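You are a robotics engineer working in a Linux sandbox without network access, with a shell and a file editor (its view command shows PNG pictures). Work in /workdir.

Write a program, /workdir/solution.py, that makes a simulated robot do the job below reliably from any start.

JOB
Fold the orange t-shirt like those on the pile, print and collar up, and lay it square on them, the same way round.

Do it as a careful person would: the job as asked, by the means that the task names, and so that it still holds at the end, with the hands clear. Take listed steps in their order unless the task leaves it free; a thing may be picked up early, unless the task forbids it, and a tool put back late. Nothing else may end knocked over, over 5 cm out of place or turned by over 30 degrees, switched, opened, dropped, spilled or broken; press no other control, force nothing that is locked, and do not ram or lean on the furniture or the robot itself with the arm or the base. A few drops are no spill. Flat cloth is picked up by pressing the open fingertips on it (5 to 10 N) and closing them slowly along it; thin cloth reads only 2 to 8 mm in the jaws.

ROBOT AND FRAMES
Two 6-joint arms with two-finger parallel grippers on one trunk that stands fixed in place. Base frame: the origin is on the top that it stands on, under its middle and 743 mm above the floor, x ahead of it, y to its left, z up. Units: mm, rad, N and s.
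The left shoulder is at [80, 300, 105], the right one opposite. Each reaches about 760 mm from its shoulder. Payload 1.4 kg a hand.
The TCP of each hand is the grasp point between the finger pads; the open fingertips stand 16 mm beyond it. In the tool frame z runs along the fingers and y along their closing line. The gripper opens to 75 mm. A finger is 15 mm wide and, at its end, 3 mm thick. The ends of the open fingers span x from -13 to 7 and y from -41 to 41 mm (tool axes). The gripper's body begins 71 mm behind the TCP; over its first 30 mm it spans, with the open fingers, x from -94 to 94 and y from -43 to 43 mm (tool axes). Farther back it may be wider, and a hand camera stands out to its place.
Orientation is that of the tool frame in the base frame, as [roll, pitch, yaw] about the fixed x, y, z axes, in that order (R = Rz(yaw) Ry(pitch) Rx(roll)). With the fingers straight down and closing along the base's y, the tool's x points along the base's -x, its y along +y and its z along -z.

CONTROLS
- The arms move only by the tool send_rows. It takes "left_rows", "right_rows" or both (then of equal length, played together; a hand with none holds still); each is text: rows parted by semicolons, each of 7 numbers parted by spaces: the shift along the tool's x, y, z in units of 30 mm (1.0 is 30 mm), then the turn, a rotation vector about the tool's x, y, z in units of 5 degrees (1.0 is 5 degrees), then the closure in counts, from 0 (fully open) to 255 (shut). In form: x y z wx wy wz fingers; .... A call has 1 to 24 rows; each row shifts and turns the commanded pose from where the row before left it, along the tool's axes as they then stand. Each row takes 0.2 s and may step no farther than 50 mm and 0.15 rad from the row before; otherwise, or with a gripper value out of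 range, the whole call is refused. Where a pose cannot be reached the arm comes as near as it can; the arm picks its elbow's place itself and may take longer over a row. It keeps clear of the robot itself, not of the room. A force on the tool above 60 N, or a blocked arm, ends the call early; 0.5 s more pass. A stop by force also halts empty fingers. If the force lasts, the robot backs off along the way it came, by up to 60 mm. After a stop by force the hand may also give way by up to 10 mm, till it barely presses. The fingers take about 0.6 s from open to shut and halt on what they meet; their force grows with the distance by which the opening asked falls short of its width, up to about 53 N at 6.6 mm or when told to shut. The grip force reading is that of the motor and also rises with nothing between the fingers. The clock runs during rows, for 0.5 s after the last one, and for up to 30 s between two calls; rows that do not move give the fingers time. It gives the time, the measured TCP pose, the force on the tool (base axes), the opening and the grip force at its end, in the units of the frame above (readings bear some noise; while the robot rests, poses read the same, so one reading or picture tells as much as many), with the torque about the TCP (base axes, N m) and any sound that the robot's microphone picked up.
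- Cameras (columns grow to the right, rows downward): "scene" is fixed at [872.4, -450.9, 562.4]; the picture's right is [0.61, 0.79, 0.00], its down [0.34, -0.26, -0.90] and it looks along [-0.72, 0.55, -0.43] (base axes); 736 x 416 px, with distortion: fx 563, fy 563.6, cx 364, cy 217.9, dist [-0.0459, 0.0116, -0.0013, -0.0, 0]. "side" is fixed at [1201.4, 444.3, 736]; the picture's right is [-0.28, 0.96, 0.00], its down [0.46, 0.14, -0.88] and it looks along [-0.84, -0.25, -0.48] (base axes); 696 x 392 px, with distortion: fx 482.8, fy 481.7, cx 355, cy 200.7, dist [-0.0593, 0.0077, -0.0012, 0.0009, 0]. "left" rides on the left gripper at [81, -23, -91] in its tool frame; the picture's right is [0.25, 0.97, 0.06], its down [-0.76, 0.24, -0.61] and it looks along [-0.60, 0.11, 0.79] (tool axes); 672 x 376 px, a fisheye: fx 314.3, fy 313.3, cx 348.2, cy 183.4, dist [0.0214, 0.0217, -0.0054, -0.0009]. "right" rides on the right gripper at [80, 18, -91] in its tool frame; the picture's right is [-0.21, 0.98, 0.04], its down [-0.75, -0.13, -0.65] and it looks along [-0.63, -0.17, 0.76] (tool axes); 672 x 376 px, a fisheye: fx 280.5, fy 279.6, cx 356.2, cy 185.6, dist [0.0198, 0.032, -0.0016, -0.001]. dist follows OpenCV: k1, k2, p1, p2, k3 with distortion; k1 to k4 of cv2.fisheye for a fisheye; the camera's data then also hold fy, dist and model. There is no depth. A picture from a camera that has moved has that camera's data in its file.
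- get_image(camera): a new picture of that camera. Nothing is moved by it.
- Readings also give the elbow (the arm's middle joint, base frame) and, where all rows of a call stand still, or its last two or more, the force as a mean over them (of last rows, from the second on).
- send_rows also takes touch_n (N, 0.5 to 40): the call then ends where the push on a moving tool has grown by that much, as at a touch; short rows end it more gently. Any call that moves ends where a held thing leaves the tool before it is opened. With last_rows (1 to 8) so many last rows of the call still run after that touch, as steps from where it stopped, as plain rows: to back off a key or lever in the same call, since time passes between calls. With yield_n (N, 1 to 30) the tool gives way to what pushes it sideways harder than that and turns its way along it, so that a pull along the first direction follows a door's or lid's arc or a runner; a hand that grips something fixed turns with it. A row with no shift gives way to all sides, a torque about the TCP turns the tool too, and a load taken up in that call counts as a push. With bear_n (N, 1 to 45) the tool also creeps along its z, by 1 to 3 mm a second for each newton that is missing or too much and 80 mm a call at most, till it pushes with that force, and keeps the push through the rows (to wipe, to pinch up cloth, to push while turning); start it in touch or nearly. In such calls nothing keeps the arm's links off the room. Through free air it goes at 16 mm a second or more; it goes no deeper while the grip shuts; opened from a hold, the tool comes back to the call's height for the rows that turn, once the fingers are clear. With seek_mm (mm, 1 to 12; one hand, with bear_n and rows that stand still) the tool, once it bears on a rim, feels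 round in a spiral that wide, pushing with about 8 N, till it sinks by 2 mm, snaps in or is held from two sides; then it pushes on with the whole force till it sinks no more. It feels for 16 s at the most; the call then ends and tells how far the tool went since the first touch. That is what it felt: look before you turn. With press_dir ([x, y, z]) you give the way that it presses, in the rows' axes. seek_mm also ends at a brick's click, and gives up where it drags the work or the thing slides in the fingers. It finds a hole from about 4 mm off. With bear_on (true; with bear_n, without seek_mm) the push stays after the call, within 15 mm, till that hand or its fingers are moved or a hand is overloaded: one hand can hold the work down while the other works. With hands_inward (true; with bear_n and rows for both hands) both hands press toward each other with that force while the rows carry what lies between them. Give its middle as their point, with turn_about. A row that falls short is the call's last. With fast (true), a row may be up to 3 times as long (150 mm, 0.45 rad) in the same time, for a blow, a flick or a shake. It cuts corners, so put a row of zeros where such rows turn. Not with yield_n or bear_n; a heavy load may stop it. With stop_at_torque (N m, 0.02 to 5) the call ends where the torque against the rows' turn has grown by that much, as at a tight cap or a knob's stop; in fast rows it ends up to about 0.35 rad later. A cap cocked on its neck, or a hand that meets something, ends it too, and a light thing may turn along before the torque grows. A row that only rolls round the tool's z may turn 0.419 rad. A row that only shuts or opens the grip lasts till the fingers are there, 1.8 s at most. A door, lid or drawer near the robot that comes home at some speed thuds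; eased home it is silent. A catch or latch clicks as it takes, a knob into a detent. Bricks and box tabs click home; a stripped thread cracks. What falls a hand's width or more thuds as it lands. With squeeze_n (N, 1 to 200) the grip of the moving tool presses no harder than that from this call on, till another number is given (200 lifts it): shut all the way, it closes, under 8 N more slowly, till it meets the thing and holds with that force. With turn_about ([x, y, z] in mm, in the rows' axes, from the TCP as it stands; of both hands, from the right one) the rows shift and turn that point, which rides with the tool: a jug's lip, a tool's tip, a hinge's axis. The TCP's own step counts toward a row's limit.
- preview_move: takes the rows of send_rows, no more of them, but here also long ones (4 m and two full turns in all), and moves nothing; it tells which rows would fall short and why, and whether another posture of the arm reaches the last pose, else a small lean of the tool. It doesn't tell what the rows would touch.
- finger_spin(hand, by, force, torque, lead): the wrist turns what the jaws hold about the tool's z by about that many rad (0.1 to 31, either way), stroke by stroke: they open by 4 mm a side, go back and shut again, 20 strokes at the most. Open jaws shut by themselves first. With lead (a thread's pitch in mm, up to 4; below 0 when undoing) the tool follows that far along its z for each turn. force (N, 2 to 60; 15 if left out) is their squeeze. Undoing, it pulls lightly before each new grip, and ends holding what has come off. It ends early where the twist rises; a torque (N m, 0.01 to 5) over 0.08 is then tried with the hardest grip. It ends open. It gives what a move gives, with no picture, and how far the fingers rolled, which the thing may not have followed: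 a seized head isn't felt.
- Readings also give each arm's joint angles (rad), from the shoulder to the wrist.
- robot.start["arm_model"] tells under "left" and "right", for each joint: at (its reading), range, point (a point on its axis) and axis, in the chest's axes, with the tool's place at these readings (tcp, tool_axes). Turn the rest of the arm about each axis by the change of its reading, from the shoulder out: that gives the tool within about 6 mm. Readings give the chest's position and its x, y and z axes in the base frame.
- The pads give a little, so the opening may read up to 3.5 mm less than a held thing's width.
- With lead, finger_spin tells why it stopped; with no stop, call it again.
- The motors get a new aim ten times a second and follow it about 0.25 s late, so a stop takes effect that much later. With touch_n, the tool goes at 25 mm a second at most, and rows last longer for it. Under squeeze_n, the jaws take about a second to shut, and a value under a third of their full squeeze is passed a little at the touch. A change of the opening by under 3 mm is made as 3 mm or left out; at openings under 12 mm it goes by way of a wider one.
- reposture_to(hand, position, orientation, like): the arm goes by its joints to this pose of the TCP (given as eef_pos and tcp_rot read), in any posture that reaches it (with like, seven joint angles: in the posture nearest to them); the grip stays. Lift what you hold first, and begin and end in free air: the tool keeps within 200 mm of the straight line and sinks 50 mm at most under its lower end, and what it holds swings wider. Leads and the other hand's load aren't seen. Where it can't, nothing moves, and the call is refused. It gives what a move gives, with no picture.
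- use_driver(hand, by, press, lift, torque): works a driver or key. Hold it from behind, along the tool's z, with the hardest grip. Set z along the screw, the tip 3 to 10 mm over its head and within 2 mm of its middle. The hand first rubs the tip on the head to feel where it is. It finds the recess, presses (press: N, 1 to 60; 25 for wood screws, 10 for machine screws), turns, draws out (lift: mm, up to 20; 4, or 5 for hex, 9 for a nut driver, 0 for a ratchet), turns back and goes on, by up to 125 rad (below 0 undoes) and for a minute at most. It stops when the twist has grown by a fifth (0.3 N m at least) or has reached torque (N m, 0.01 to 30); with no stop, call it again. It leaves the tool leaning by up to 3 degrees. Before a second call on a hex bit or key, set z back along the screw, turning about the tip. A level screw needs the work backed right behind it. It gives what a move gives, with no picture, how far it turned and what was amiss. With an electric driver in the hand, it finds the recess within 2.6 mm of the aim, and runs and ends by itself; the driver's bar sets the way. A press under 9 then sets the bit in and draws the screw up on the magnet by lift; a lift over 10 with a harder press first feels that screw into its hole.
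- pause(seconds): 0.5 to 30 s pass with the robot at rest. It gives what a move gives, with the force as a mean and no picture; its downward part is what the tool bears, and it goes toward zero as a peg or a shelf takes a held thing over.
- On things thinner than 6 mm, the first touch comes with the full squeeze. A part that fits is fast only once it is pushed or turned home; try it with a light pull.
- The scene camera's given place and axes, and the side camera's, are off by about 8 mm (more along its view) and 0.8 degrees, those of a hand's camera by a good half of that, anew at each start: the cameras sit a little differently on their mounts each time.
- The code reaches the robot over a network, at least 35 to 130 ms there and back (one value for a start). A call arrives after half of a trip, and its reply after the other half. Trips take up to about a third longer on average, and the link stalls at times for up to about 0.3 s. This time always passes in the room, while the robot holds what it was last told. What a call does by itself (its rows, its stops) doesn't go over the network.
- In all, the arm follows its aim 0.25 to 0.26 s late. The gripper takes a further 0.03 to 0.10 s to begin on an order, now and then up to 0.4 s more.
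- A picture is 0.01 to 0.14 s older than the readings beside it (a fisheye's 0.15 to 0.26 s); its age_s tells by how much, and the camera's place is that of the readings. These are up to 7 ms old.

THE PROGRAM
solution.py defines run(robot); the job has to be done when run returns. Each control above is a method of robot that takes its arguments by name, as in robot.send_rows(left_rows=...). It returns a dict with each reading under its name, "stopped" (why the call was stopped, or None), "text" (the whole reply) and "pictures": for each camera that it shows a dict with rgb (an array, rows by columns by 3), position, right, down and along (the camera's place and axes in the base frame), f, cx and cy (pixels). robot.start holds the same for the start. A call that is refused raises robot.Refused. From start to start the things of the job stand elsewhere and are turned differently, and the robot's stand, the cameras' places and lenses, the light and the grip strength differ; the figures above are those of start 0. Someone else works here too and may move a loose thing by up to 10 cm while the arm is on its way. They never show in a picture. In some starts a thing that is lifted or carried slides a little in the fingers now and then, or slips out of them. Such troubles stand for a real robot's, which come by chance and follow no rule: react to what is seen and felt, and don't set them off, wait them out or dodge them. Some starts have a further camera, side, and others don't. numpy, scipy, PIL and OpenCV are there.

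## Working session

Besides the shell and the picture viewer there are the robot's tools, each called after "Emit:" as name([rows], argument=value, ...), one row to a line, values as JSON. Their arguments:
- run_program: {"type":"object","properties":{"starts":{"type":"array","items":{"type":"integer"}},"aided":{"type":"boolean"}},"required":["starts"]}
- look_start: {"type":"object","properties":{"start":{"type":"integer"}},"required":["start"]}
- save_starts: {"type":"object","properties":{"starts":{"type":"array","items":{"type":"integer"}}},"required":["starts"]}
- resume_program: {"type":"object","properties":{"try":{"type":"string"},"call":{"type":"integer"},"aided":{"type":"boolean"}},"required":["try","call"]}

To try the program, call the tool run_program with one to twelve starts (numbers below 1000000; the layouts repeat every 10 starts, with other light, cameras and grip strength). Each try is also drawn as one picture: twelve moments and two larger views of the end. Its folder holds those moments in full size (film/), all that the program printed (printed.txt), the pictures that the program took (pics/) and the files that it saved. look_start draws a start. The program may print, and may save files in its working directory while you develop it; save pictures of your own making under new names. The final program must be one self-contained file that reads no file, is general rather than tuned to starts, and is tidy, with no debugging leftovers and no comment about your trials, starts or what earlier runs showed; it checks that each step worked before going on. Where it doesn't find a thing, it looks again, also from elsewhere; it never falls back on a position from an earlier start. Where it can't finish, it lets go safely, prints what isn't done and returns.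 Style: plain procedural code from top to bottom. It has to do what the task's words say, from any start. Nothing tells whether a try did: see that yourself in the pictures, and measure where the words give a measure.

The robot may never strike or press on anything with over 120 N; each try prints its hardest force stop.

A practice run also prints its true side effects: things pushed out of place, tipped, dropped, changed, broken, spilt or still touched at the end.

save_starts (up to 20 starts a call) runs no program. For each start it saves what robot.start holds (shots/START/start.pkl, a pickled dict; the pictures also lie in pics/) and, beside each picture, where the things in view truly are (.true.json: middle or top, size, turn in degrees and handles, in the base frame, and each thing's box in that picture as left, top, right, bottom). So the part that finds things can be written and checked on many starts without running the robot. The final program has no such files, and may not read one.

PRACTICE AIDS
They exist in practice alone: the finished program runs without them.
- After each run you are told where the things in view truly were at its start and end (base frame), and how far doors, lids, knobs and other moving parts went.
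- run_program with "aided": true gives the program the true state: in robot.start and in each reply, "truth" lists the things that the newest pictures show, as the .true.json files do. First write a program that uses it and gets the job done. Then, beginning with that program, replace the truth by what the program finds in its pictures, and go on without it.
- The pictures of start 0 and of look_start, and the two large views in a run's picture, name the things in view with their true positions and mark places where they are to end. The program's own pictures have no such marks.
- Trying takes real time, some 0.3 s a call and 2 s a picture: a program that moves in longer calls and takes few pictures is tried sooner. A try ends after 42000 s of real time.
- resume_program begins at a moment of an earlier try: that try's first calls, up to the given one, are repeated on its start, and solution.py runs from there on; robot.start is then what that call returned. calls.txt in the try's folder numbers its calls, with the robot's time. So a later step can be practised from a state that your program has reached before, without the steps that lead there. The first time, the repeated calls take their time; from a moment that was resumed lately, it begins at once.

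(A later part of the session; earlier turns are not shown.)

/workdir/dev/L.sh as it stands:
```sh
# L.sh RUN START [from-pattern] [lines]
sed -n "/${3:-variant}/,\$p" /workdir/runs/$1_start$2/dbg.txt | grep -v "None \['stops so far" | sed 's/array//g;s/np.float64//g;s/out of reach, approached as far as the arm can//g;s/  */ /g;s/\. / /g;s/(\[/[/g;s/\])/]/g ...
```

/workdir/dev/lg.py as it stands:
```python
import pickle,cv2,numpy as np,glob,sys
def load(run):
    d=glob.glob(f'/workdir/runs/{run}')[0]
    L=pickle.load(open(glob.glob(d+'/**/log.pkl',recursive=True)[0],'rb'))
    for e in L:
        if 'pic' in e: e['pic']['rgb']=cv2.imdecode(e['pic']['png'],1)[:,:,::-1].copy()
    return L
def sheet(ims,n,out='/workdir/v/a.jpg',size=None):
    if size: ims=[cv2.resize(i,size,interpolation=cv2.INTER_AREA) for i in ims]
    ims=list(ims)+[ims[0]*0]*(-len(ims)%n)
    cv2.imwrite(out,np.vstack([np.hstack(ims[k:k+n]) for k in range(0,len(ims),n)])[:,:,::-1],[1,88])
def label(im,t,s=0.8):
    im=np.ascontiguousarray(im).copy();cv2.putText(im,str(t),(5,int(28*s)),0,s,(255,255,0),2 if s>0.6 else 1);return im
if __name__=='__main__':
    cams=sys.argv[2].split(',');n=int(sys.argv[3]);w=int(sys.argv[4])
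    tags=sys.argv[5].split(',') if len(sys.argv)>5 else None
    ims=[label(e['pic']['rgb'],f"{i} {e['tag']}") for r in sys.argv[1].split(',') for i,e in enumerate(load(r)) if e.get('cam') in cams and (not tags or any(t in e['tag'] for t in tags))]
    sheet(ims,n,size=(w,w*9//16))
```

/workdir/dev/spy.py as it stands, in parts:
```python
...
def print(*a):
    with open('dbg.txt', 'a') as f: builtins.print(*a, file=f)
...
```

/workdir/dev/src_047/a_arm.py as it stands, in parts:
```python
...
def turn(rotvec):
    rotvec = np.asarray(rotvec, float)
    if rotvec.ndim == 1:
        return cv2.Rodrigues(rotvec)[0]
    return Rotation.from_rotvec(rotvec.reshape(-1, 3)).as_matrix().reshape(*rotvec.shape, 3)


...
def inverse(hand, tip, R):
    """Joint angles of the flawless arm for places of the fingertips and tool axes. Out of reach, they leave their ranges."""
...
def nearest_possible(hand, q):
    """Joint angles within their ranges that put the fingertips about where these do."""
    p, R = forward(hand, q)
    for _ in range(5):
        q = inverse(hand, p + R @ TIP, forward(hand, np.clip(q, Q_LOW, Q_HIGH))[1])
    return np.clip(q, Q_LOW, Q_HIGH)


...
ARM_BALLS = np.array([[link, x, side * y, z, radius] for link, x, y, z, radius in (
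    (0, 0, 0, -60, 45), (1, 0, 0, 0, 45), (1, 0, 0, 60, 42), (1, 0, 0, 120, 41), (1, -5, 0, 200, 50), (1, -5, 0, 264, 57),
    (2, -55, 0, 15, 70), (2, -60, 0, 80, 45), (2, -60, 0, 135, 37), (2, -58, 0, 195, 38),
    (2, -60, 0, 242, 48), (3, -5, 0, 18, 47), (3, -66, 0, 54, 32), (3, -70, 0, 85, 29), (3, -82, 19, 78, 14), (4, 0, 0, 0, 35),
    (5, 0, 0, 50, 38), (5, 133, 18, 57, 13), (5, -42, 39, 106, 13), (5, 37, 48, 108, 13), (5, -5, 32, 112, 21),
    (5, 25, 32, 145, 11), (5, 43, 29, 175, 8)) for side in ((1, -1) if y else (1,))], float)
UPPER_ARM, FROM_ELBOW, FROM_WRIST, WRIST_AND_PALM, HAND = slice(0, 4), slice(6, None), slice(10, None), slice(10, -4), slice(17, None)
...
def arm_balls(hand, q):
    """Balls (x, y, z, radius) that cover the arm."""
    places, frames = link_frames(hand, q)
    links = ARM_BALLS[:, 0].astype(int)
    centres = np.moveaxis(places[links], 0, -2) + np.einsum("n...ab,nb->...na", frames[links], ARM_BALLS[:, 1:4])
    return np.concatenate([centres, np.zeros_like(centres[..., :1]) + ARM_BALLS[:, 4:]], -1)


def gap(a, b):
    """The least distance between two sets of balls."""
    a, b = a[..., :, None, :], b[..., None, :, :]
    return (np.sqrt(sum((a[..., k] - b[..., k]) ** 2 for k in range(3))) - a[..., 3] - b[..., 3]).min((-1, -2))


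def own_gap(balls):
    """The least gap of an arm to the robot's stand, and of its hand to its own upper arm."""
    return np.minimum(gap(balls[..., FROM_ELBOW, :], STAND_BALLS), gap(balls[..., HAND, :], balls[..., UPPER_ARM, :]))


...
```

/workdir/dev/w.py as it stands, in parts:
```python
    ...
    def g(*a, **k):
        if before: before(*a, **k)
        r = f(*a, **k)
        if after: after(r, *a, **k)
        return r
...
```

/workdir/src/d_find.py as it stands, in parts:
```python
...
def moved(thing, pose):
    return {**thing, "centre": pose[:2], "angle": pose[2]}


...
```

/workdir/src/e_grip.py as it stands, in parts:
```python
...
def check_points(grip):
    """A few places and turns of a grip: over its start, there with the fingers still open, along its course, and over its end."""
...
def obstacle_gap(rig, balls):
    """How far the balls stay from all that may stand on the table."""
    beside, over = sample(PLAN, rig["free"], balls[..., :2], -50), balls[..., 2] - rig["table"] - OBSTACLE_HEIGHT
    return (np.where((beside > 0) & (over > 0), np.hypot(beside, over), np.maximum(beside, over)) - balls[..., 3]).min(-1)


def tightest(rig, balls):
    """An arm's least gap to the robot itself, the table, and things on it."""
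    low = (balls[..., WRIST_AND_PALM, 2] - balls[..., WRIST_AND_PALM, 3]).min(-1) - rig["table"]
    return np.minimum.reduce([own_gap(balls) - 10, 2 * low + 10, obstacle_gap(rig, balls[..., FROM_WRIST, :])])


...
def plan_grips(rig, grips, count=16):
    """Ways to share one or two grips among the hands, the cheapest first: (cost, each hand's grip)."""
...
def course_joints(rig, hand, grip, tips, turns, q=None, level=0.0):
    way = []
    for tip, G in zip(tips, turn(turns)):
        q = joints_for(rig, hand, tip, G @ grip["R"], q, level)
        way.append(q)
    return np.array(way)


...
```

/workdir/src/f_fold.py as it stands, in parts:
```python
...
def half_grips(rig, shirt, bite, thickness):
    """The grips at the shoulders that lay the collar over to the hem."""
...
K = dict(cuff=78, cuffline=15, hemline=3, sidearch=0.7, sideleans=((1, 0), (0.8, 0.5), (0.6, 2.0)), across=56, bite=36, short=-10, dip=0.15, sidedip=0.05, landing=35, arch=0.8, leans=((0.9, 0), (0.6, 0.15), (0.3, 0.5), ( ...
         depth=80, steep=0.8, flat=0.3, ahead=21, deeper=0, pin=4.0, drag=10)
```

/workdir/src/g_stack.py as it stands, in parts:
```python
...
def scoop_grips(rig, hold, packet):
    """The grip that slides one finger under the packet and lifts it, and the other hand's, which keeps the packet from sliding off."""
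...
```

```bash
cd /workdir; cat src/a_arm.py; cat dev/spy.py
```

```text
"""Folds the t-shirt that lies on the table and lays it on the pile of folded ones.

Lengths are in mm and angles in rad, in the base frame. The dict `rig` carries the robot and all that is known so far.
"""
import itertools
import re

import cv2
import numpy as np
from scipy import ndimage
from scipy.optimize import least_squares
from scipy.spatial import ConvexHull
from scipy.spatial.transform import Rotation

HANDS = ("left", "right")
OTHER = {"left": "right", "right": "left"}
UP = np.array([0.0, 0.0, 1.0])

# The arms: each joint's place in the link before it, its axis, and the range that is used.
BASE = {"left": np.array([60.0, 300.0]), "right": np.array([60.0, -300.0])}
LINKS = np.array([[0, 0, 104.9], [20, 0, 0], [0, 0, 264], [-60.07, 0, 244.94], [0, 0, 74.1], [0, 0, 0]], float)
AXES = np.eye(3)[[2, 1, 1, 1, 0, 2]]
TCP = np.array([44.0, 0.0, 166.2])
TIP = np.array([-2.0, 0.0, 16.0])
Q_LOW = np.array([-2.3, -0.25, 0.45, -1.45, -1.35, -2.0])
Q_HIGH = np.array([2.3, 1.9, 2.85, 1.49, 1.35, 2.0])
STIFFNESS = np.array([80.0, 80.0, 80.0, 10.0, 10.0, 10.0]) * 1000
LINK_WEIGHTS = np.array([12.0, 9.0, 15.0])


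class Unfinished(Exception):
    """The job cannot go on; the message tells why."""


# ---------------------------------------------------------------- geometry and kinematics

def unit(v):
    return np.asarray(v, float) / (np.linalg.norm(v) + 1e-12)


def heading(angle):
    return np.array([np.cos(angle), np.sin(angle)])


def left_of(v):
    return np.array([-v[1], v[0]])


def angle_of(v):
    return np.arctan2(v[1], v[0])


def wrap(angle):
    return (angle + np.pi) % (2 * np.pi) - np.pi


def turn(rotvec):
    rotvec = np.asarray(rotvec, float)
    if rotvec.ndim == 1:
        return cv2.Rodrigues(rotvec)[0]
    return Rotation.from_rotvec(rotvec.reshape(-1, 3)).as_matrix().reshape(*rotvec.shape, 3)


def turn_of(R):
    return Rotation.from_matrix(R).as_rotvec()


def link_frames(hand, q, flaws=None):
    """Places and axes of the six links. flaws: a shift and a tilt for each joint, and the give of three under load."""
    if flaws is not None:
        q = q + np.r_[0, flaws[36:39] * gravity_load(hand, q), 0, 0]
    p, R = np.zeros_like(q[..., :3]) + [*BASE[hand], 0.0], np.eye(3)
    places, frames = [], []
    for j in range(6):
        p = p + R @ (LINKS[j] if flaws is None else LINKS[j] + flaws[6 * j:6 * j + 3])
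        if flaws is not None:
            R = R @ turn(flaws[6 * j + 3:6 * j + 6])
        R = R @ turn(AXES[j] * q[..., j, None])
        places.append(p)
        frames.append(R)
    return np.array(places), np.array(frames)


def gravity_load(hand, q):
    """The rough torque (N m) of the arm's own weight on shoulder, elbow and wrist."""
    places, frames = link_frames(hand, q)
    out = np.r_[places[1:4], [places[4] + 30 * frames[5][:, 2]]] @ frames[0][:, 0]
    middles = np.array([(out[0] + out[1]) / 2, (out[1] + out[2]) / 2, out[3]])
    return np.array([LINK_WEIGHTS[j:] @ (middles[j:] - out[j]) for j in range(3)]) / 1000


def forward(hand, q, flaws=None):
    """The TCP's place and the tool's axes."""
    places, frames = link_frames(hand, q, flaws)
    return places[5] + frames[5] @ TCP, frames[5]


def inverse(hand, tip, R):
    """Joint angles of the flawless arm for places of the fingertips and tool axes. Out of reach, they leave their ranges."""
    x, y, z = np.moveaxis(tip - R @ (TCP + TIP) - [*BASE[hand], LINKS[0, 2]], -1, 0)
    bearing = np.arctan2(y, x)
    local = turn(-UP * bearing[..., None]) @ R
    pitch = np.arctan2(local[..., 0, 2], local[..., 2, 2]) % (2 * np.pi)
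    upper, fore = LINKS[2, 2], np.hypot(LINKS[3, 0], LINKS[3, 2])
    a, b = np.hypot(x, y) - LINKS[1, 0] - LINKS[4, 2] * np.sin(pitch), z - LINKS[4, 2] * np.cos(pitch)
    span = np.clip(np.hypot(a, b), 136.0, 513.3)
    bend = np.arccos((span ** 2 - upper ** 2 - fore ** 2) / (2 * upper * fore))
    shoulder = np.arctan2(a, b) - np.arctan2(fore * np.sin(bend), upper + fore * np.cos(bend))
    elbow = bend - np.arctan2(LINKS[3, 0], LINKS[3, 2])
    return np.stack([bearing, shoulder, elbow + (span - np.hypot(a, b)) / 120, pitch - shoulder - elbow,
                     -np.arcsin(np.clip(local[..., 1, 2], -1, 1)), np.arctan2(local[..., 1, 0], local[..., 1, 1])], -1)


def overreach(q, margin=0.0):
    """By how much the joints leave their ranges."""
    return np.linalg.norm(q - np.clip(q, Q_LOW + margin, Q_HIGH - margin), axis=-1)


def nearest_possible(hand, q):
    """Joint angles within their ranges that put the fingertips about where these do."""
    p, R = forward(hand, q)
    for _ in range(5):
        q = inverse(hand, p + R @ TIP, forward(hand, np.clip(q, Q_LOW, Q_HIGH))[1])
    return np.clip(q, Q_LOW, Q_HIGH)


def tip_pose(rig, hand, q):
    """Where the fingertips and the tool's axes truly are at these motor angles."""
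    p, R = forward(hand, q, rig["flaws"][hand])
    return p + R @ TIP, R


def joints_for(rig, hand, tip, R, guess=None, level=0.0):
    """Motor angles that truly put the fingertips there, with the tool as near to R as the arm allows.

    level weighs how strictly the slope of the closing line is kept.
    """
    q = np.clip(inverse(hand, tip, R) if guess is None else guess, Q_LOW, Q_HIGH)
    for _ in range(25):
        places, frames = link_frames(hand, q, rig["flaws"][hand])
        here, axes = places[5] + frames[5] @ (TCP + TIP), np.einsum("jab,jb->ja", frames, AXES)
        miss = np.r_[tip - here, 15 * turn_of(R @ frames[5].T), level * (R[2, 1] - frames[5][2, 1])]
        slopes = np.c_[np.cross(axes, here - places), 15 * axes, level * np.cross(axes, frames[5][:, 1])[:, 2]].T
        step, free = np.zeros(6), np.ones(6, bool)
        while free.any():
            part = slopes[:, free]
            step[free] = np.linalg.solve(part.T @ part + 30 * np.eye(free.sum()), part.T @ (miss - slopes[:, ~free] @ step[~free]))
            beyond = np.maximum(Q_LOW - q - step, q + step - Q_HIGH) * free
            if beyond.max() <= 1e-9:
                break
            j = beyond.argmax()
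            step[j], free[j] = np.clip(q[j] + step[j], Q_LOW[j], Q_HIGH[j]) - q[j], False
        q = q + step * min(1.0, 0.3 / (np.abs(step).max() + 1e-12))
        if np.abs(step).max() < 1e-3:
            break
    return q


# Balls that cover an arm, from its foot to the fingertips: link, place in it, radius.
ARM_BALLS = np.array([[link, x, side * y, z, radius] for link, x, y, z, radius in (
    (0, 0, 0, -60, 45), (1, 0, 0, 0, 45), (1, 0, 0, 60, 42), (1, 0, 0, 120, 41), (1, -5, 0, 200, 50), (1, -5, 0, 264, 57),
    (2, -55, 0, 15, 70), (2, -60, 0, 80, 45), (2, -60, 0, 135, 37), (2, -58, 0, 195, 38),
    (2, -60, 0, 242, 48), (3, -5, 0, 18, 47), (3, -66, 0, 54, 32), (3, -70, 0, 85, 29), (3, -82, 19, 78, 14), (4, 0, 0, 0, 35),
    (5, 0, 0, 50, 38), (5, 133, 18, 57, 13), (5, -42, 39, 106, 13), (5, 37, 48, 108, 13), (5, -5, 32, 112, 21),
    (5, 25, 32, 145, 11), (5, 43, 29, 175, 8)) for side in ((1, -1) if y else (1,))], float)
UPPER_ARM, FROM_ELBOW, FROM_WRIST, WRIST_AND_PALM, HAND = slice(0, 4), slice(6, None), slice(10, None), slice(10, -4), slice(17, None)
MAST_BALLS = np.array([[0, 0, 28, 54]] + [[-0.2 * z, 0, z, 26 + 0.03 * z] for z in range(70, 700, 45)], float)
STAND_BALLS = np.r_[MAST_BALLS, [[60, y, 15, 45] for y in (-365, -235, 235, 365)]]


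def arm_balls(hand, q):
    """Balls (x, y, z, radius) that cover the arm."""
    places, frames = link_frames(hand, q)
    links = ARM_BALLS[:, 0].astype(int)
    centres = np.moveaxis(places[links], 0, -2) + np.einsum("n...ab,nb->...na", frames[links], ARM_BALLS[:, 1:4])
    return np.concatenate([centres, np.zeros_like(centres[..., :1]) + ARM_BALLS[:, 4:]], -1)


def gap(a, b):
    """The least distance between two sets of balls."""
    a, b = a[..., :, None, :], b[..., None, :, :]
    return (np.sqrt(sum((a[..., k] - b[..., k]) ** 2 for k in range(3))) - a[..., 3] - b[..., 3]).min((-1, -2))


def own_gap(balls):
    """The least gap of an arm to the robot's stand, and of its hand to its own upper arm."""
    return np.minimum(gap(balls[..., FROM_ELBOW, :], STAND_BALLS), gap(balls[..., HAND, :], balls[..., UPPER_ARM, :]))


def clearance(joints):
    """The least gap between any parts of the robot."""
    balls = [arm_balls(hand, q) for hand, q in joints.items()]
    return np.minimum(gap(*balls), np.minimum(*map(own_gap, balls)))


def read_joints(reply, hand):
    angles = reply[hand + "_joint angles"]
    sign = -1.0 if hand == "left" else 1.0
    return np.array([sign * angles[0], angles[1], angles[3], angles[4], sign * (angles[5] - np.pi / 2), sign * angles[6]])


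def read_pose(reply, hand):
    return np.array(reply[hand + "_eef_pos"], float), Rotation.from_euler("xyz", reply[hand + "_tcp_rot"]).as_matrix()


import time, pickle, builtins
T0 = time.time()
LOG = []
TAG = ['']
TRUTH = {}
def print(*a):
    with open('dbg.txt', 'a') as f: builtins.print(*a, file=f)
np.set_printoptions(precision=2, suppress=True, linewidth=200)
class Spy:
    def __init__(s, robot):
        s.r = robot; s.start = robot.start; s.Refused = robot.Refused; s.last = robot.start; s.n = 0
        s.note(s.start)
        for c, p in s.start.get('pictures', {}).items(): s.keep(c, p, s.start)
    def note(s, r):
        for t in sorted(r.get('truth') or [], key=lambda t: t['centre'][2]): TRUTH[t['name']] = t
    def keep(s, c, p, r):
        p = dict(p); p['png'] = cv2.imencode('.jpg', np.asarray(p.pop('rgb'))[:, :, ::-1], [1, 97, cv2.IMWRITE_JPEG_SAMPLING_FACTOR, cv2.IMWRITE_JPEG_SAMPLING_FACTOR_444])[1]
        e = dict(tag=TAG[0], cam=c, pic=p, truth=r.get('truth'), call=s.n, reply={k: v for k, v in s.last.items() if k not in ('pictures', 'text', 'truth')})
        LOG.append(e)
    def __getattr__(s, name):
        def call(**k):
            r = getattr(s.r, name)(**k); s.n += 1; s.note(r)
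            if name == 'get_image': s.keep(k['camera'], r['pictures'][k['camera']], r)
            elif name != 'preview_move':
                s.last = r
                notes = [l for l in r['text'].split('\n') if not l.startswith(('left_', 'right_', 'chest', 'clock')) and 'allow a turn' not in l and 'stops so far' not in l]
                if (notes and name == 'send_rows') or r['stopped']: print('NOTE', s.n, name, r['stopped'], notes)
            return r
        return call
def dump(rig=None):
    if rig: LOG.append(dict(tag='rig', rig={k: v for k, v in rig.items() if k in ('flaws', 'mount', 'orange', 'table', 'fixed')}))
    pickle.dump(LOG, open('log.pkl', 'wb'))
def snap(rig, tag, cams=('scene', 'side')):
    old = TAG[0]; TAG[0] = tag
    for c in cams:
        try: rig['robot'].get_image(camera=c)
        except Exception as e: print('no pic', c)
    TAG[0] = old
def say(rig, tag, hands=HANDS):
    r = rig['reply']; TAG[0] = tag
    print('== %s call %d clock %.1f real %.0f' % (tag, rig['robot'].n, r['clock'], time.time() - T0))
    for h in hands:
        q = read_joints(r, h); tip = tip_pose(rig, h, q)[0]
        print('   ', h, tip.round(1), 'off', (tip - tip_pose(rig, h, rig['joints'][h])[0]).round(1), 'q', q, 'F', r[h + '_ft_force'], 'w', r[h + '_gripper_width'])
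def variant(robot):
    return KEYS.get(tuple(np.round(robot.start['pictures']['scene']['position']).astype(int).tolist()), -1)
job, new_rig = run, make_rig
def run(robot):
    global make_rig
    rig = new_rig(Spy(robot)); make_rig = lambda r: rig
    try: main(rig)
    except Exception:
        import traceback; print(traceback.format_exc()); builtins.print(traceback.format_exc()[-150:])
    dump(rig)
def keep_map(chart, tag, lines=()):
    LOG.append(dict(tag=tag, map=dict(corner=chart['grid']['corner'], step=chart['grid']['step'], cloth=np.packbits(chart['cloth']), height=chart['height'].astype('u1'),
        rgb=cv2.imencode('.jpg', chart['rgb'].astype('u1'), [1, 92])[1]), lines=[np.array(l) for l in lines], things=dict(TRUTH)))
def checkpoint(rig, tag, **more):
    import copy
    st = {k: copy.deepcopy(v) for k, v in rig.items() if k not in ('robot', 'reply')}
    LOG.append(dict(tag=tag, call=rig['robot'].n, state=st, more=more)); print('CHECKPOINT', tag, rig['robot'].n)
def restore(rig):
    import zlib, base64
    cks = pickle.loads(zlib.decompress(base64.b85decode(CKS)))
    ck = min(cks, key=lambda c: abs(c['clock'] - rig['reply']['clock']))
    rig.update(ck['state']); rig.setdefault('failed', []); TRUTH.update(ck['truth']); print('restored', ck['tag'], ck['call'], P)
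    return ck['more']
def pop_variant():
    import fcntl
    with open('/workdir/dev/queue.txt', 'r+') as f:
        fcntl.flock(f, fcntl.LOCK_EX); lines = f.read().split('\n'); f.seek(0); f.truncate(); f.write('\n'.join(lines[1:]))
    P.update(eval('dict(%s)' % lines[0])); print('variant', P)
```

```bash
cd /workdir; for s in 26 34 38 29; do echo $s; cut -c1-60 runs/048_start$s/calls.txt | awk '{print $0}' | grep -c preview; done; tail -60 runs/048_start34/calls.txt | cut -c1-150 | head -30; W=200 sh dev/L.sh 048 36 "NOTE" 3; grep NOTE runs/048_start36/dbg.txt | cut -c1-600
```

```text
26
17
34
11
38
12
29
14
291 412.3 s pause
292 412.4 s get_image
293 414.0 s send_rows
294 415.1 s pause
295 415.2 s get_image
296 417.2 s send_rows
297 418.3 s pause
298 418.4 s get_image
299 420.1 s send_rows
300 421.1 s pause
301 421.2 s get_image
302 423.1 s get_image
303 423.2 s get_image
304 432.6 s preview_move
305 434.6 s send_rows
306 435.6 s send_rows
307 437.6 s send_rows
308 437.7 s get_image
309 437.9 s get_image
310 441.3 s send_rows
311 442.9 s send_rows
312 443.9 s send_rows
313 446.1 s send_rows
314 447.2 s pause
315 447.3 s get_image
316 449.0 s send_rows
317 450.1 s pause
318 450.1 s get_image
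319 452.4 s send_rows
320 453.5 s pause
NOTE 248 send_rows None ['right hand : row 3 (row 3: the arm would meet the other arm; short by 29.0 mm and 0.227 rad)']
== fold seen call 264 clock 349.9 real 1667
 (290,-31) -127 scale 1.0 covered 0.95
NOTE 248 send_rows None ['right hand out of reach, approached as far as the arm can: row 3 (row 3: the arm would meet the other arm; short by 29.0 mm and 0.227 rad)']
```

```bash
cd /workdir; W=160 sh dev/L.sh 048 34 "CHECKPOINT strip" 40; W=160 sh dev/L.sh 048 38 "CHECKPOINT strip" 24
```

```text
CHECKPOINT strip 188
short 4 slack 22 area 16169
best place 4.0 (346,0) -149 sca
choose 8.9 limit 4.3 None
choose 0.0 limit 4.0 [(0.0)], {'right': ([236., -26.], [0.38, 0.92, 0 ], [ 0., 0., -1.]), 'left': ([378., 146.], [1., 0., 0.], [ 0., 0., -1.])})
slide 12
== slid seen call 211 clock 281.8 real 1381
 (347,3) -154 scale 1.01 covered 0.98
 edges [[-81, -85, -83, -85, -85], [81, 85, 85, 87, 85]]
short 4 slack 22 area 16224
best place 3.4 (347,23) -154 sc
choose 3.7 limit 4.7 None
choose 0.0 limit 4.0 [(0.0)], {'right': ([247., -44.], [0.38, 0.92, 0 ], [ 0., 0., -1.]), 'left': ([448., 52.], [1., 0., 0.], [ 0., 0., -1.])})
slide 12
== slid seen call 234 clock 316.1 real 1553
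 (346,24) -155 scale 1.01 covered 0.98
 edges [[-79, -85, -83, -85, -85], [83, 83, 85, 85, 83]]
short 4 slack 22 area 16130
best place 3.4 (346,24) -155 sc
choose 3.4 limit 7.7 None
choose 0.0 limit 4.0 [(0.0)], {'right': ([245., -21.], [0.38, 0.92, 0 ], [ 0., 0., -1.]), 'left': ([448., 70.], [0.92, 0.38, 0 ], [ 0., 0., -1.])})
slide 12
== slid seen call 257 clock 350.5 real 1721
 (349,1) -155 scale 1.01 covered 0.98
 edges [[-79, -85, -85, -87, -87], [81, 83, 85, 85, 83]]
short 4 slack 22 area 16076
best place 3.3 (349,21) -155 sc
choose 4.4 limit 12.6 None
choose 0.0 limit 4.0 [(0.0)], {'right': ([249., -45.], [0.38, 0.92, 0 ], [ 0., 0., -1.]), 'left': ([451., 49.], [0.92, 0.38, 0 ], [ 0., 0., -1.])})
slide 12
== slid seen call 280 clock 386.6 real 1883
 (349,22) -155 scale 1.01 covered 0.98
 edges [[-81, -85, -85, -87, -87], [83, 83, 85, 85, 85]]
short 4 slack 22 area 16227
best place 3.5 (349,22) -155 sc
choose 3.5 limit 19.8 None
choose 0.0 limit 4.0 [(0.0)], {'right': ([248., -23.], [0.38, 0.92, 0 ], [ 0., 0., -1.]), 'left': ([451., 68.], [1., 0., 0.], [ 0., 0., -1.])})
slide 12
== slid seen call 303 clock 421.1 real 2036
 (326,19) -156 scale 1.01 covered 0.98
CHECKPOINT strip 210
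short 6 slack 22 area 15831
best place 3.8 (349,56) -145 sc
choose 14.7 limit 4.1 None
choose 0.0 limit 4.0 [(0.0)], {'right': ([191., 20.], [0.38, 0.92, 0 ], [ 0., 0., -1.]), 'left': ([348., 174.], [1., 0., 0.], [ 0., 0., -1.])})
slide 12
== slid seen call 233 clock 303.9 real 1414
 (347,59) -149 scale 1.0 covered 0.98
 edges [[-77, -87, -83, -81, -79], [87, 85, 81, 81, 77]]
short 4 slack 22 area 15684
best place 3.3 (347,59) -149 sc
choose 3.3 limit 4.6 None
choose 0.0 limit 4.0 [(0.0)], {'right': ([253., 3.], [0.38, 0.92, 0 ], [ 0., 0., -1.]), 'left': ([442., 116.], [1., 0., 0.], [ 0., 0., -1.])})
slide 12
== slid seen call 256 clock 338.0 real 1589
 (331,76) -150 scale 1.0 covered 0.96
 edges [[-77, -87, -83, -81, -79], [83, 85, 83, 81, 77]]
short 8 slack 22 area 15569
best place 3.9 (351,76) -150 sc
choose 4.7 limit 8.2 None
choose 0.0 limit 4.0 [(0.0)], {'right': ([236., 22.], [0.38, 0.92, 0 ], [ 0., 0., -1.]), 'left': ([427., 132.], [1., 0., 0.], [ 0., 0., -1.])})
slide 12
== slid seen call 279 clock 373.3 real 1762
 (347,77) -150 scale 1.0 covered 0.98
```

```bash
cd /workdir/dev; cat > t35.py <<'E'
from off import *
def ck(run,tag):
    e=[e for e in load(run) if 'state' in e and e['tag']==tag][-1];return e['state'],e['more']
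def why(rig,plans):
    for k in (0,1,2,5,11,24):
        cost,plan=plans[k]
        ways = {hand: course_joints(rig, hand, grip, *check_points(grip)) for hand, grip in plan.items()}
        balls = [arm_balls(hand, way) for hand, way in ways.items()]
        b0=[arm_balls(h,nearest_possible(h,inverse(h,check_points(g)[0],turn(check_points(g)[1])@g['R']))) for h,g in plan.items()]
        print(k,round(cost,1),'tight',[tightest(rig,b).min().round() for b in balls],'own',[own_gap(b).min().round() for b in balls],'obst',[obstacle_gap(rig,b[:,FROM_WRIST]).min().round() for b in balls],'gap',gap(*balls).round(),' ideal',[tightest(rig,b).min().round() for b in b0],gap(*b0).round())
rig,m=ck('048_start34','strip');sh=moved(m['shirt'],np.r_[346,24,np.radians(-155)]);why(rig,plan_grips(rig,half_grips(rig,sh,36,2)))
rig,m=ck('048_start38','strip');sh=moved(m['shirt'],np.r_[347,59,np.radians(-149)]);why(rig,plan_grips(rig,half_grips(rig,sh,36,2)))
K['depth']=68
rig,m=ck('048_start26','packet');p=moved(m['packet'],np.r_[338,66,np.radians(179)])
hold={'hand': 'right', 'flip': 0, 'skew': (0.7000000000000001), 'steep': 0.3, 'flat': 0.3, 'hang': (125.17602255793096), 'at': np.array([36.58, -9.66]), 'ahead': (7.65)}
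why(rig,plan_grips(rig,scoop_grips(rig,hold,p)))
E
python t35.py
```

```text
0 3.6 tight [np.float64(12.0), np.float64(-8.0)] own [np.float64(22.0), np.float64(72.0)] obst [np.float64(14.0), np.float64(-8.0)] gap [33. 25. 25. 25. 28. 29. 29. 34. 38. 43.]  ideal [np.float64(12.0), np.float64(19.0)] [39. 42. 42. 40. 39. 40. 40. 67. 72. 81.]
1 3.8 tight [np.float64(12.0), np.float64(-8.0)] own [np.float64(22.0), np.float64(72.0)] obst [np.float64(14.0), np.float64(-8.0)] gap [33. 25. 25. 26. 27. 29. 30. 30. 27. 29.]  ideal [np.float64(12.0), np.float64(19.0)] [39. 42. 42. 42. 41. 40. 39. 63. 63. 78.]
2 4.1 tight [np.float64(4.0), np.float64(-8.0)] own [np.float64(15.0), np.float64(72.0)] obst [np.float64(4.0), np.float64(-8.0)] gap [25. 18. 18. 20. 21. 22. 24. 32. 38. 44.]  ideal [np.float64(11.0), np.float64(19.0)] [39. 34. 34. 34. 35. 36. 34. 67. 74. 74.]
5 4.4 tight [np.float64(20.0), np.float64(-8.0)] own [np.float64(31.0), np.float64(72.0)] obst [np.float64(20.0), np.float64(-8.0)] gap [23. 15. 15. 15. 17. 18. 19. 21. 17. 18.]  ideal [np.float64(19.0), np.float64(19.0)] [23. 24. 25. 21. 22. 31. 29. 59. 59. 55.]
11 7.2 tight [np.float64(12.0), np.float64(-14.0)] own [np.float64(22.0), np.float64(80.0)] obst [np.float64(14.0), np.float64(-14.0)] gap [32. 31. 30. 28. 26. 26. 33. 43. 49. 55.]  ideal [np.float64(12.0), np.float64(57.0)] [45. 45. 45. 44. 41. 38. 59. 63. 71. 77.]
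24 10.3 tight [np.float64(11.0), np.float64(6.0)] own [np.float64(31.0), np.float64(78.0)] obst [np.float64(11.0), np.float64(6.0)] gap [ 8.  5.  3. -0.  3.  7.  5. 10. 15. 16.]  ideal [np.float64(13.0), np.float64(45.0)] [ 7. 12. 12. 11. 11. 11. 11. 57. 56. 74.]
0 3.8 tight [np.float64(13.0), np.float64(-10.0)] own [np.float64(23.0), np.float64(91.0)] obst [np.float64(15.0), np.float64(-10.0)] gap [46. 41. 41. 31. 33. 41. 45. 53. 62. 67.]  ideal [np.float64(18.0), np.float64(6.0)] [ 43.  42.  42.  33.  33.  38.  43.  66.  78. 100.]
1 4.0 tight [np.float64(13.0), np.float64(-10.0)] own [np.float64(23.0), np.float64(91.0)] obst [np.float64(15.0), np.float64(-10.0)] gap [46. 41. 41. 34. 31. 36. 39. 43. 44. 47.]  ideal [np.float64(18.0), np.float64(6.0)] [43. 42. 42. 35. 32. 34. 35. 54. 60. 89.]
2 4.3 tight [np.float64(13.0), np.float64(-10.0)] own [np.float64(23.0), np.float64(91.0)] obst [np.float64(15.0), np.float64(-10.0)] gap [46. 41. 41. 37. 33. 37. 36. 35. 34. 35.]  ideal [np.float64(18.0), np.float64(6.0)] [43. 42. 42. 38. 34. 37. 35. 47. 51. 77.]
5 4.8 tight [np.float64(13.0), np.float64(-22.0)] own [np.float64(23.0), np.float64(98.0)] obst [np.float64(15.0), np.float64(-22.0)] gap [43. 42. 42. 36. 36. 42. 40. 44. 48. 53.]  ideal [np.float64(18.0), np.float64(48.0)] [41. 41. 41. 36. 34. 38. 48. 74. 83. 84.]
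11 5.5 tight [np.float64(13.0), np.float64(-12.0)] own [np.float64(23.0), np.float64(95.0)] obst [np.float64(15.0), np.float64(-12.0)] gap [32. 29. 28. 21. 31. 43. 46. 46. 49. 57.]  ideal [np.float64(18.0), np.float64(27.0)] [25. 25. 25. 21. 30. 41. 46. 60. 68. 92.]
24 6.5 tight [np.float64(20.0), np.float64(-37.0)] own [np.float64(30.0), np.float64(101.0)] obst [np.float64(21.0), np.float64(-37.0)] gap [36. 35. 35. 36. 38. 39. 40. 44. 46. 47.]  ideal [np.float64(25.0), np.float64(24.0)] [36. 36. 36. 36. 37. 37. 44. 54. 54. 54.]
0 4.5 tight [np.float64(21.0), np.float64(34.0)] own [np.float64(39.0), np.float64(198.0)] obst [np.float64(21.0), np.float64(34.0)] gap [63. 64. 64. 30. 15. 15. 15.  2. 11. 11.]  ideal [np.float64(21.0), np.float64(31.0)] [60. 60. 60. 31. 15. 15. 13. 10. 14. 14.]
1 5.9 tight [np.float64(21.0), np.float64(20.0)] own [np.float64(39.0), np.float64(194.0)] obst [np.float64(21.0), np.float64(20.0)] gap [90. 94. 94. 56. 43. 43. 39.  0. 27. 20.]  ideal [np.float64(21.0), np.float64(19.0)] [84. 91. 91. 56. 42. 42. 39.  6. 28. 19.]
2 6.4 tight [np.float64(21.0), np.float64(73.0)] own [np.float64(39.0), np.float64(209.0)] obst [np.float64(21.0), np.float64(73.0)] gap [ 9.  9.  9.  3. 14. 14. 16.  9. 18. 15.]  ideal [np.float64(21.0), np.float64(69.0)] [ 5.  5.  5.  8. 19. 19. 24. 15. 16. 16.]
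5 10.5 tight [np.float64(21.0), np.float64(78.0)] own [np.float64(39.0), np.float64(188.0)] obst [np.float64(21.0), np.float64(78.0)] gap [20. 20. 20. -6. -5. -5.  5. -3. 10.  9.]  ideal [np.float64(21.0), np.float64(72.0)] [11. 11. 11. -4. -3. -3.  4.  3.  7.  7.]
11 21.9 tight [np.float64(21.0), np.float64(102.0)] own [np.float64(39.0), np.float64(200.0)] obst [np.float64(21.0), np.float64(102.0)] gap [ 46.  46.  46.   6.   8.   8.   9.   7. -20. -26.]  ideal [np.float64(21.0), np.float64(91.0)] [ 46.  46.  46.   4.  -0.  -0.   3.  -2. -20. -21.]Traceback (most recent call last):
  File "/workdir/dev/t35.py", line 16, in <module>
    why(rig,plan_grips(rig,scoop_grips(rig,hold,p)))
    ~~~^^^^^^^^^^^^^^^^^^^^^^^^^^^^^^^^^^^^^^^^^^^^^
  File "/workdir/dev/t35.py", line 6, in why
    cost,plan=plans[k]
              ~~~~~^^^
IndexError: list index out of range
```

```bash
cd /workdir/dev; cat > t35.py <<'E'
from off import *
def ck(run,tag):
    e=[e for e in load(run) if 'state' in e and e['tag']==tag][-1];return e['state'],e['more']
rig,m=ck('048_start34','strip');sh=moved(m['shirt'],np.r_[346,24,np.radians(-155)]);plans=plan_grips(rig,half_grips(rig,sh,36,2))
for k in (0,11):
  for hand,g in plans[k][1].items():
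    way=course_joints(rig,hand,g,*check_points(g));q0=nearest_possible(hand,inverse(hand,check_points(g)[0],turn(check_points(g)[1])@g['R']))
    print(hand);print(np.c_[way,obstacle_gap(rig,arm_balls(hand,way)[:,FROM_WRIST]).round(),q0,obstacle_gap(rig,arm_balls(hand,q0)[:,FROM_WRIST]).round()])
    b=arm_balls(hand,way)[:,FROM_WRIST];o=obstacle_gap(rig,b[:,:,None]);i=np.unravel_index(o.argmin(),o.shape);print(i,b[i],ARM_BALLS[FROM_WRIST][i[1]])
E
python t35.py
```

```text
left
[[ -1.42  -0.18   2.29   0.4   -0.25  -0.24  46.    -1.41  -0.17   2.28   0.47  -0.28  -0.15  39.  ]
 [ -1.42  -0.08   2.44   0.15  -0.25  -0.24  14.    -1.41  -0.06   2.44   0.21  -0.28  -0.15  19.  ]
 [ -1.31  -0.11   2.47   0.12  -0.19  -0.14  42.    -1.3   -0.09   2.47   0.19  -0.22  -0.06  45.  ]
 [ -1.15  -0.25   2.28   0.44  -0.02  -0.06  73.    -1.14  -0.24   2.27   0.5   -0.05   0.02  65.  ]
 [ -0.84  -0.23   2.05   0.68   0.23   0.14 121.    -0.84  -0.21   2.04   0.74   0.2    0.22 119.  ]
 [ -0.52  -0.03   1.78   0.88   0.47   0.39 185.    -0.52  -0.01   1.76   0.95   0.44   0.46 183.  ]
 [ -0.3    0.26   1.49   1.05   0.62   0.6  142.    -0.3    0.28   1.47   1.11   0.59   0.67 143.  ]
 [ -0.18   0.55   1.25   1.15   0.7    0.73  72.    -0.18   0.57   1.23   1.22   0.67   0.8   72.  ]
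 [ -0.13   0.75   1.18   1.14   0.76   0.78  16.    -0.13   0.77   1.15   1.21   0.73   0.86  14.  ]
 [ -0.13   0.74   0.98   1.36   0.76   0.79  50.    -0.13   0.77   0.93   1.43   0.73   0.86  48.  ]]
(np.int64(1), np.int64(13)) [79.9  -9.34 66.68 13.  ] [  5.  37. -48. 108.  13.]
right
[[  0.46  -0.25   2.4    0.91  -0.42   1.48  72.     0.47  -0.25   2.39   0.95  -0.39   1.61  74.  ]
 [  0.48  -0.23   2.63   0.56  -0.39   1.55  55.     0.47  -0.24   2.63   0.58  -0.39   1.61  52.  ]
 [  0.47  -0.1    2.53   0.54  -0.39   1.54  84.     0.47  -0.11   2.53   0.55  -0.4    1.6   81.  ]
 [  0.47  -0.15   2.25   0.87  -0.39   1.54 120.     0.46  -0.16   2.25   0.89  -0.4    1.6  118.  ]
 [  0.46   0.04   1.84   1.08  -0.39   1.53 162.     0.46   0.04   1.85   1.1   -0.4    1.59 166.  ]
 [  0.46   0.37   1.35   1.24  -0.4    1.53 128.     0.45   0.37   1.36   1.26  -0.4    1.59 127.  ]
 [  0.45   0.79   0.73   1.44  -0.4    1.52 100.     0.45   0.79   0.74   1.46  -0.4    1.59  99.  ]
 [  0.45   1.05   0.45   1.37  -0.4    1.57  42.     0.45   0.98   0.45   1.48  -0.4    1.58  75.  ]
 [  0.45   1.17   0.45   1.25  -0.4    1.57  -8.     0.45   1.1    0.45   1.42  -0.4    1.58  19.  ]
 [  0.45   1.07   0.45   1.28  -0.4    1.61  31.     0.45   0.93   0.45   1.48  -0.4    1.58  95.  ]]
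(np.int64(8), np.int64(11)) [530.11 -68.91  63.    13.  ] [  5. -42. -39. 106.  13.]
left
[[ -1.42  -0.18   2.29   0.4   -0.25  -0.24  46.    -1.41  -0.17   2.28   0.47  -0.28  -0.15  39.  ]
 [ -1.42  -0.08   2.44   0.15  -0.25  -0.24  14.    -1.41  -0.06   2.44   0.21  -0.28  -0.15  19.  ]
 [ -1.31  -0.11   2.47   0.12  -0.19  -0.14  42.    -1.3   -0.09   2.47   0.19  -0.22  -0.06  45.  ]
 [ -1.15  -0.25   2.28   0.44  -0.02  -0.06  73.    -1.14  -0.24   2.27   0.5   -0.05   0.02  65.  ]
 [ -0.84  -0.23   2.05   0.68   0.23   0.14 121.    -0.84  -0.21   2.04   0.74   0.2    0.22 119.  ]
 [ -0.52  -0.03   1.78   0.88   0.47   0.39 185.    -0.52  -0.01   1.76   0.95   0.44   0.46 183.  ]
 [ -0.3    0.26   1.49   1.05   0.62   0.6  142.    -0.3    0.28   1.47   1.11   0.59   0.67 143.  ]
 [ -0.18   0.55   1.25   1.15   0.7    0.73  72.    -0.18   0.57   1.23   1.22   0.67   0.8   72.  ]
 [ -0.13   0.75   1.18   1.14   0.76   0.78  16.    -0.13   0.77   1.15   1.21   0.73   0.86  14.  ]
 [ -0.13   0.74   0.98   1.36   0.76   0.79  50.    -0.13   0.77   0.93   1.43   0.73   0.86  48.  ]]
(np.int64(1), np.int64(13)) [79.9  -9.34 66.68 13.  ] [  5.  37. -48. 108.  13.]
right
[[  0.49  -0.21   2.34   0.92  -0.38   1.29  75.     0.48  -0.21   2.35   0.94  -0.38   1.35  73.  ]
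 [  0.49  -0.09   2.5    0.66  -0.38   1.29  65.     0.48  -0.1    2.5    0.67  -0.38   1.35  61.  ]
 [  0.48   0.02   2.39   0.65  -0.38   1.29  94.     0.48   0.01   2.4    0.67  -0.38   1.35  90.  ]
 [  0.48  -0.03   2.11   0.98  -0.38   1.28 129.     0.47  -0.03   2.12   0.99  -0.38   1.34 127.  ]
 [  0.47   0.17   1.68   1.21  -0.38   1.27 148.     0.47   0.17   1.69   1.23  -0.39   1.33 150.  ]
 [  0.46   0.52   1.1    1.44  -0.38   1.26 126.     0.46   0.52   1.11   1.45  -0.39   1.33 123.  ]
 [  0.45   0.85   0.61   1.49  -0.4    1.31  93.     0.46   0.77   0.66   1.45  -0.39   1.32 121.  ]
 [  0.45   1.05   0.45   1.34  -0.4    1.37  41.     0.45   0.86   0.45   1.49  -0.39   1.32 125.  ]
 [  0.45   1.17   0.45   1.21  -0.39   1.38 -14.     0.45   0.98   0.45   1.49  -0.39   1.32  71.  ]
 [  0.45   1.07   0.45   1.24  -0.4    1.41  32.     0.45   0.82   0.45   1.49  -0.39   1.32 147.  ]]
(np.int64(8), np.int64(11)) [547.17 -67.08  64.54  13.  ] [  5. -42. -39. 106.  13.]
```

```bash
cd /workdir/dev; cat crop.py fin.py; python ev.py 048; python ev.py 047
```

```text
import sys
from off import *
# crop.py RUN:starts tags ncols width : crops of fixed cameras around the shirt's true place, hand cameras whole
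run,starts=sys.argv[1].split(':');tags=sys.argv[2].split(',');n=int(sys.argv[3]);w=int(sys.argv[4]);cams=sys.argv[5].split(',') if len(sys.argv)>5 else ['left','right','scene','side']
half=float(sys.argv[6]) if len(sys.argv)>6 else 190
ims=[]
for s in starts.split(','):
    last=None
    for e in load(f'{run}_start{s}'):
        for t in e.get('truth') or []:
            if t['name'].startswith('orange'): last=np.array(t['centre'],float)
        if 'pic' in e and e['cam'] in cams and any(e['tag']==t or (t[-1]=='*' and e['tag'].startswith(t[:-1])) for t in tags):
            p=e['pic'];im=p['rgb']
            if e['cam'] not in HANDS:
                v={'lens':p,'place':np.array(p['position'],float),'axes':np.column_stack([p['right'],p['down'],p['along']])}
                u,vv=project(v,last[None]);r=half*p['f']/np.linalg.norm(last-v['place']);k=w/2/r
                im=cv2.warpAffine(im,np.array([[k,0,w/2-k*u[0]],[0,k,w*.35-k*vv[0]]]),(w,int(w*.7)),flags=cv2.INTER_CUBIC)
            else:
                m=int((im.shape[1]-im.shape[0]/.7)/2);im=cv2.resize(im[:,m:-m],(w,int(w*.7)),interpolation=cv2.INTER_AREA)
            ims.append(label(im,f"{s} {e['tag']}",.55))
sheet(ims,n)
import sys
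from lg import *
# fin.py RUN_startN,... ncols : last hand-camera views, cropped
ims=[]
for r in sys.argv[1].split(','):
    L=[e for e in load(r) if e.get('cam') in ('left','right') and e['tag'].startswith(sys.argv[3] if len(sys.argv)>3 else 'laid')]
    for e in [L[k] for k in map(int,(sys.argv[4] if len(sys.argv)>4 else '0,1,2').split(',')) if k<len(L)]:
        ims.append(label(cv2.resize(e['pic']['rgb'][:260,200:500],(330,286)),r.replace('_start',':'),.55))
sheet(ims,int(sys.argv[2]))
  20 l 0.0 0.6 0.3 | mean -18 -7 | neck 64 -10 | corners -100 -71, 82 -67, 71 50, -90 64 | turn -2 | z 19 52 open 0.22
  31 l 0.0 0.0 0.6 | mean -5 1 | neck 91 2 | corners -93 -75, 94 -68, 80 80, -94 75 | turn 2 | z 15 33 open 0.26
  22 l 0.0 0.1 0.3 | mean -2 0 | neck 93 -5 | corners -95 -75, 85 -75, 93 74, -82 83 | turn -2 | z 14 34 open 0.26
  23 l 0.0 0.0 0.3 | mean 8 0 | neck 104 4 | corners -81 -66, 92 -81, 97 79, -70 84 | turn -3 | z 17 40 open 0.26
34 not laid ['the shirt cannot be brought within reach.']
  35 l 3.1 0.1 0.8 | mean -17 -8 | neck 63 1 | corners -76 -107, 81 -69, 61 70, -112 61 | turn 8 | z 14 38 open 0.25
  25 l 3.1 0.1 0.8 | mean -5 8 | neck 81 11 | corners -81 -73, 71 -66, 85 75, -79 86 | turn -1 | z 16 46 open 0.23
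36 not laid ['the shirt cannot be brought within reach.']
26 not laid ['the shirt cannot be brought within reach.']
  37 r 0.0 0.7 0.8 | mean -15 -9 | neck 76 10 | corners -86 -89, 75 -76, 59 81, -92 59 | turn 6 | z 17 47 open 0.24
38 not laid ['the shirt cannot be brought within reach.']
29 not laid ['the shirt cannot be brought within reach.']
   0 l 0.0 0.6 0.3 | mean -66 36 | neck -168 134 | corners 89 -62, 89 50, -108 167, -213 52 | turn 65 | z -3 50 open 0.35
  10 l 0.0 0.6 0.3 | mean -16 -9 | neck 74 -1 | corners -101 -71, 64 -78, 87 56, -92 71 | turn -4 | z 17 46 open 0.25
  12 l 0.0 0.1 0.3 | mean -19 0 | neck 71 -5 | corners -110 -67, 59 -76, 65 70, -91 82 | turn -4 | z 13 35 open 0.24
   2 l 0.0 0.0 0.3 | mean -13 -1 | neck 63 -5 | corners -102 -75, 67 -76, 79 67, -89 80 | turn -2 | z 13 36 open 0.24
   3 l 0.0 0.0 0.3 | mean -17 7 | neck 71 9 | corners -109 -72, 70 -76, 70 90, -91 96 | turn -2 | z 14 38 open 0.27
  13 l 0.0 0.0 0.3 | mean -20 3 | neck 65 4 | corners -109 -64, 56 -76, 65 75, -98 87 | turn -4 | z 14 35 open 0.25
   5 l 3.1 0.1 0.8 | mean -9 2 | neck 72 10 | corners -88 -78, 75 -63, 75 82, -88 79 | turn 3 | z 15 36 open 0.23
  15 l 3.1 0.2 0.8 | mean -13 -2 | neck 82 14 | corners -93 -87, 72 -81, 70 96, -97 85 | turn 3 | z 15 43 open 0.27
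  16 r 0.0 0.8 0.8 | mean -1 4 | neck 98 14 | corners -81 -82, 85 -67, 121 58, -68 97 | turn -4 | z 15 44 open 0.28
   6 r 0.0 0.7 0.3 | mean -5 -13 | neck 87 -11 | corners -71 -96, 79 -80, 65 81, -89 54 | turn 8 | z 19 49 open 0.25
   9 l 0.0 0.1 0.3 | mean -23 -6 | neck 62 4 | corners -104 -86, 66 -80, 59 72, -104 70 | turn 2 | z 14 40 open 0.25
  19 l 0.0 0.1 0.3 | mean -23 -4 | neck 68 -23 | corners -120 -66, 48 -98, 92 33, -69 94 | turn -16 | z 16 40 open 0.26
```

```bash
cd /workdir/dev; python crop.py 048:22,20,37 scooped,above 6 330 left,right,scene,side 170; cat ev.py
```

```text
import re
from off import *
# ev.py RUN[,RUN] : true measures in the pile's frame
def quad(P,t):
    c=local_of(P,np.array(t['corners'])[:,:2]);m=c.mean(0);return c[np.argsort(np.arctan2(*(c-m).T[::-1]))]   # (-,-) (+,-) (+,+) (-,+)
for run in sys.argv[1].split(','):
  for d in sorted(glob.glob(f'/workdir/runs/{run}_*'),key=lambda s:s[-1]):
    L=pickle.load(open(d+'/log.pkl','rb'));txt=open(d+'/dbg.txt').read();T=truths(L)
    h=re.findall(r"hold \{(.*)\}",txt);laid=[e for e in L if 'map' in e and e['tag']=='laid']
    if not laid: print(d.split('start')[1],'not laid',re.findall(r'(?:Not done|Error): (.*)',txt));continue
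    h=eval('{%s}'%h[-1],{'np':np,'array':np.array})
    l=laid[-1]['lines'][1];a0=angle_of(l[1]-l[0]);a=np.radians(T['shirt board']['yaw']+90);a+=np.pi*(abs(wrap(a-a0))>2);p=T['folded club t-shirt']
    P={'centre':np.array(p['centre'][:2]),'angle':a,'scale':1};o=T['orange club t-shirt'];q,r=quad(P,o),quad(P,p)
    ang=lambda q:np.degrees(angle_of(q[1]+q[2]-q[0]-q[3]));f=lambda x:' '.join('%d'%round(v) for v in np.ravel(x))
    print('%4s'%d.split('start')[1],h['hand'][0],' '.join('%.1f'%h.get(k,9) for k in ('flip','skew','steep')),'| mean',f(local_of(P,o['centre'][:2])),'| neck',f(local_of(P,o['neck'][:2])),'| corners',', '.join(map(f,q)),'| turn',f(ang(q)),'| z',f([o['centre'][2]-p['top_z'],o['top_z']-p['top_z']]),'open',o['lies_open'],*(['| pile',', '.join(map(f,r))] if len(sys.argv)>2 else []))
```

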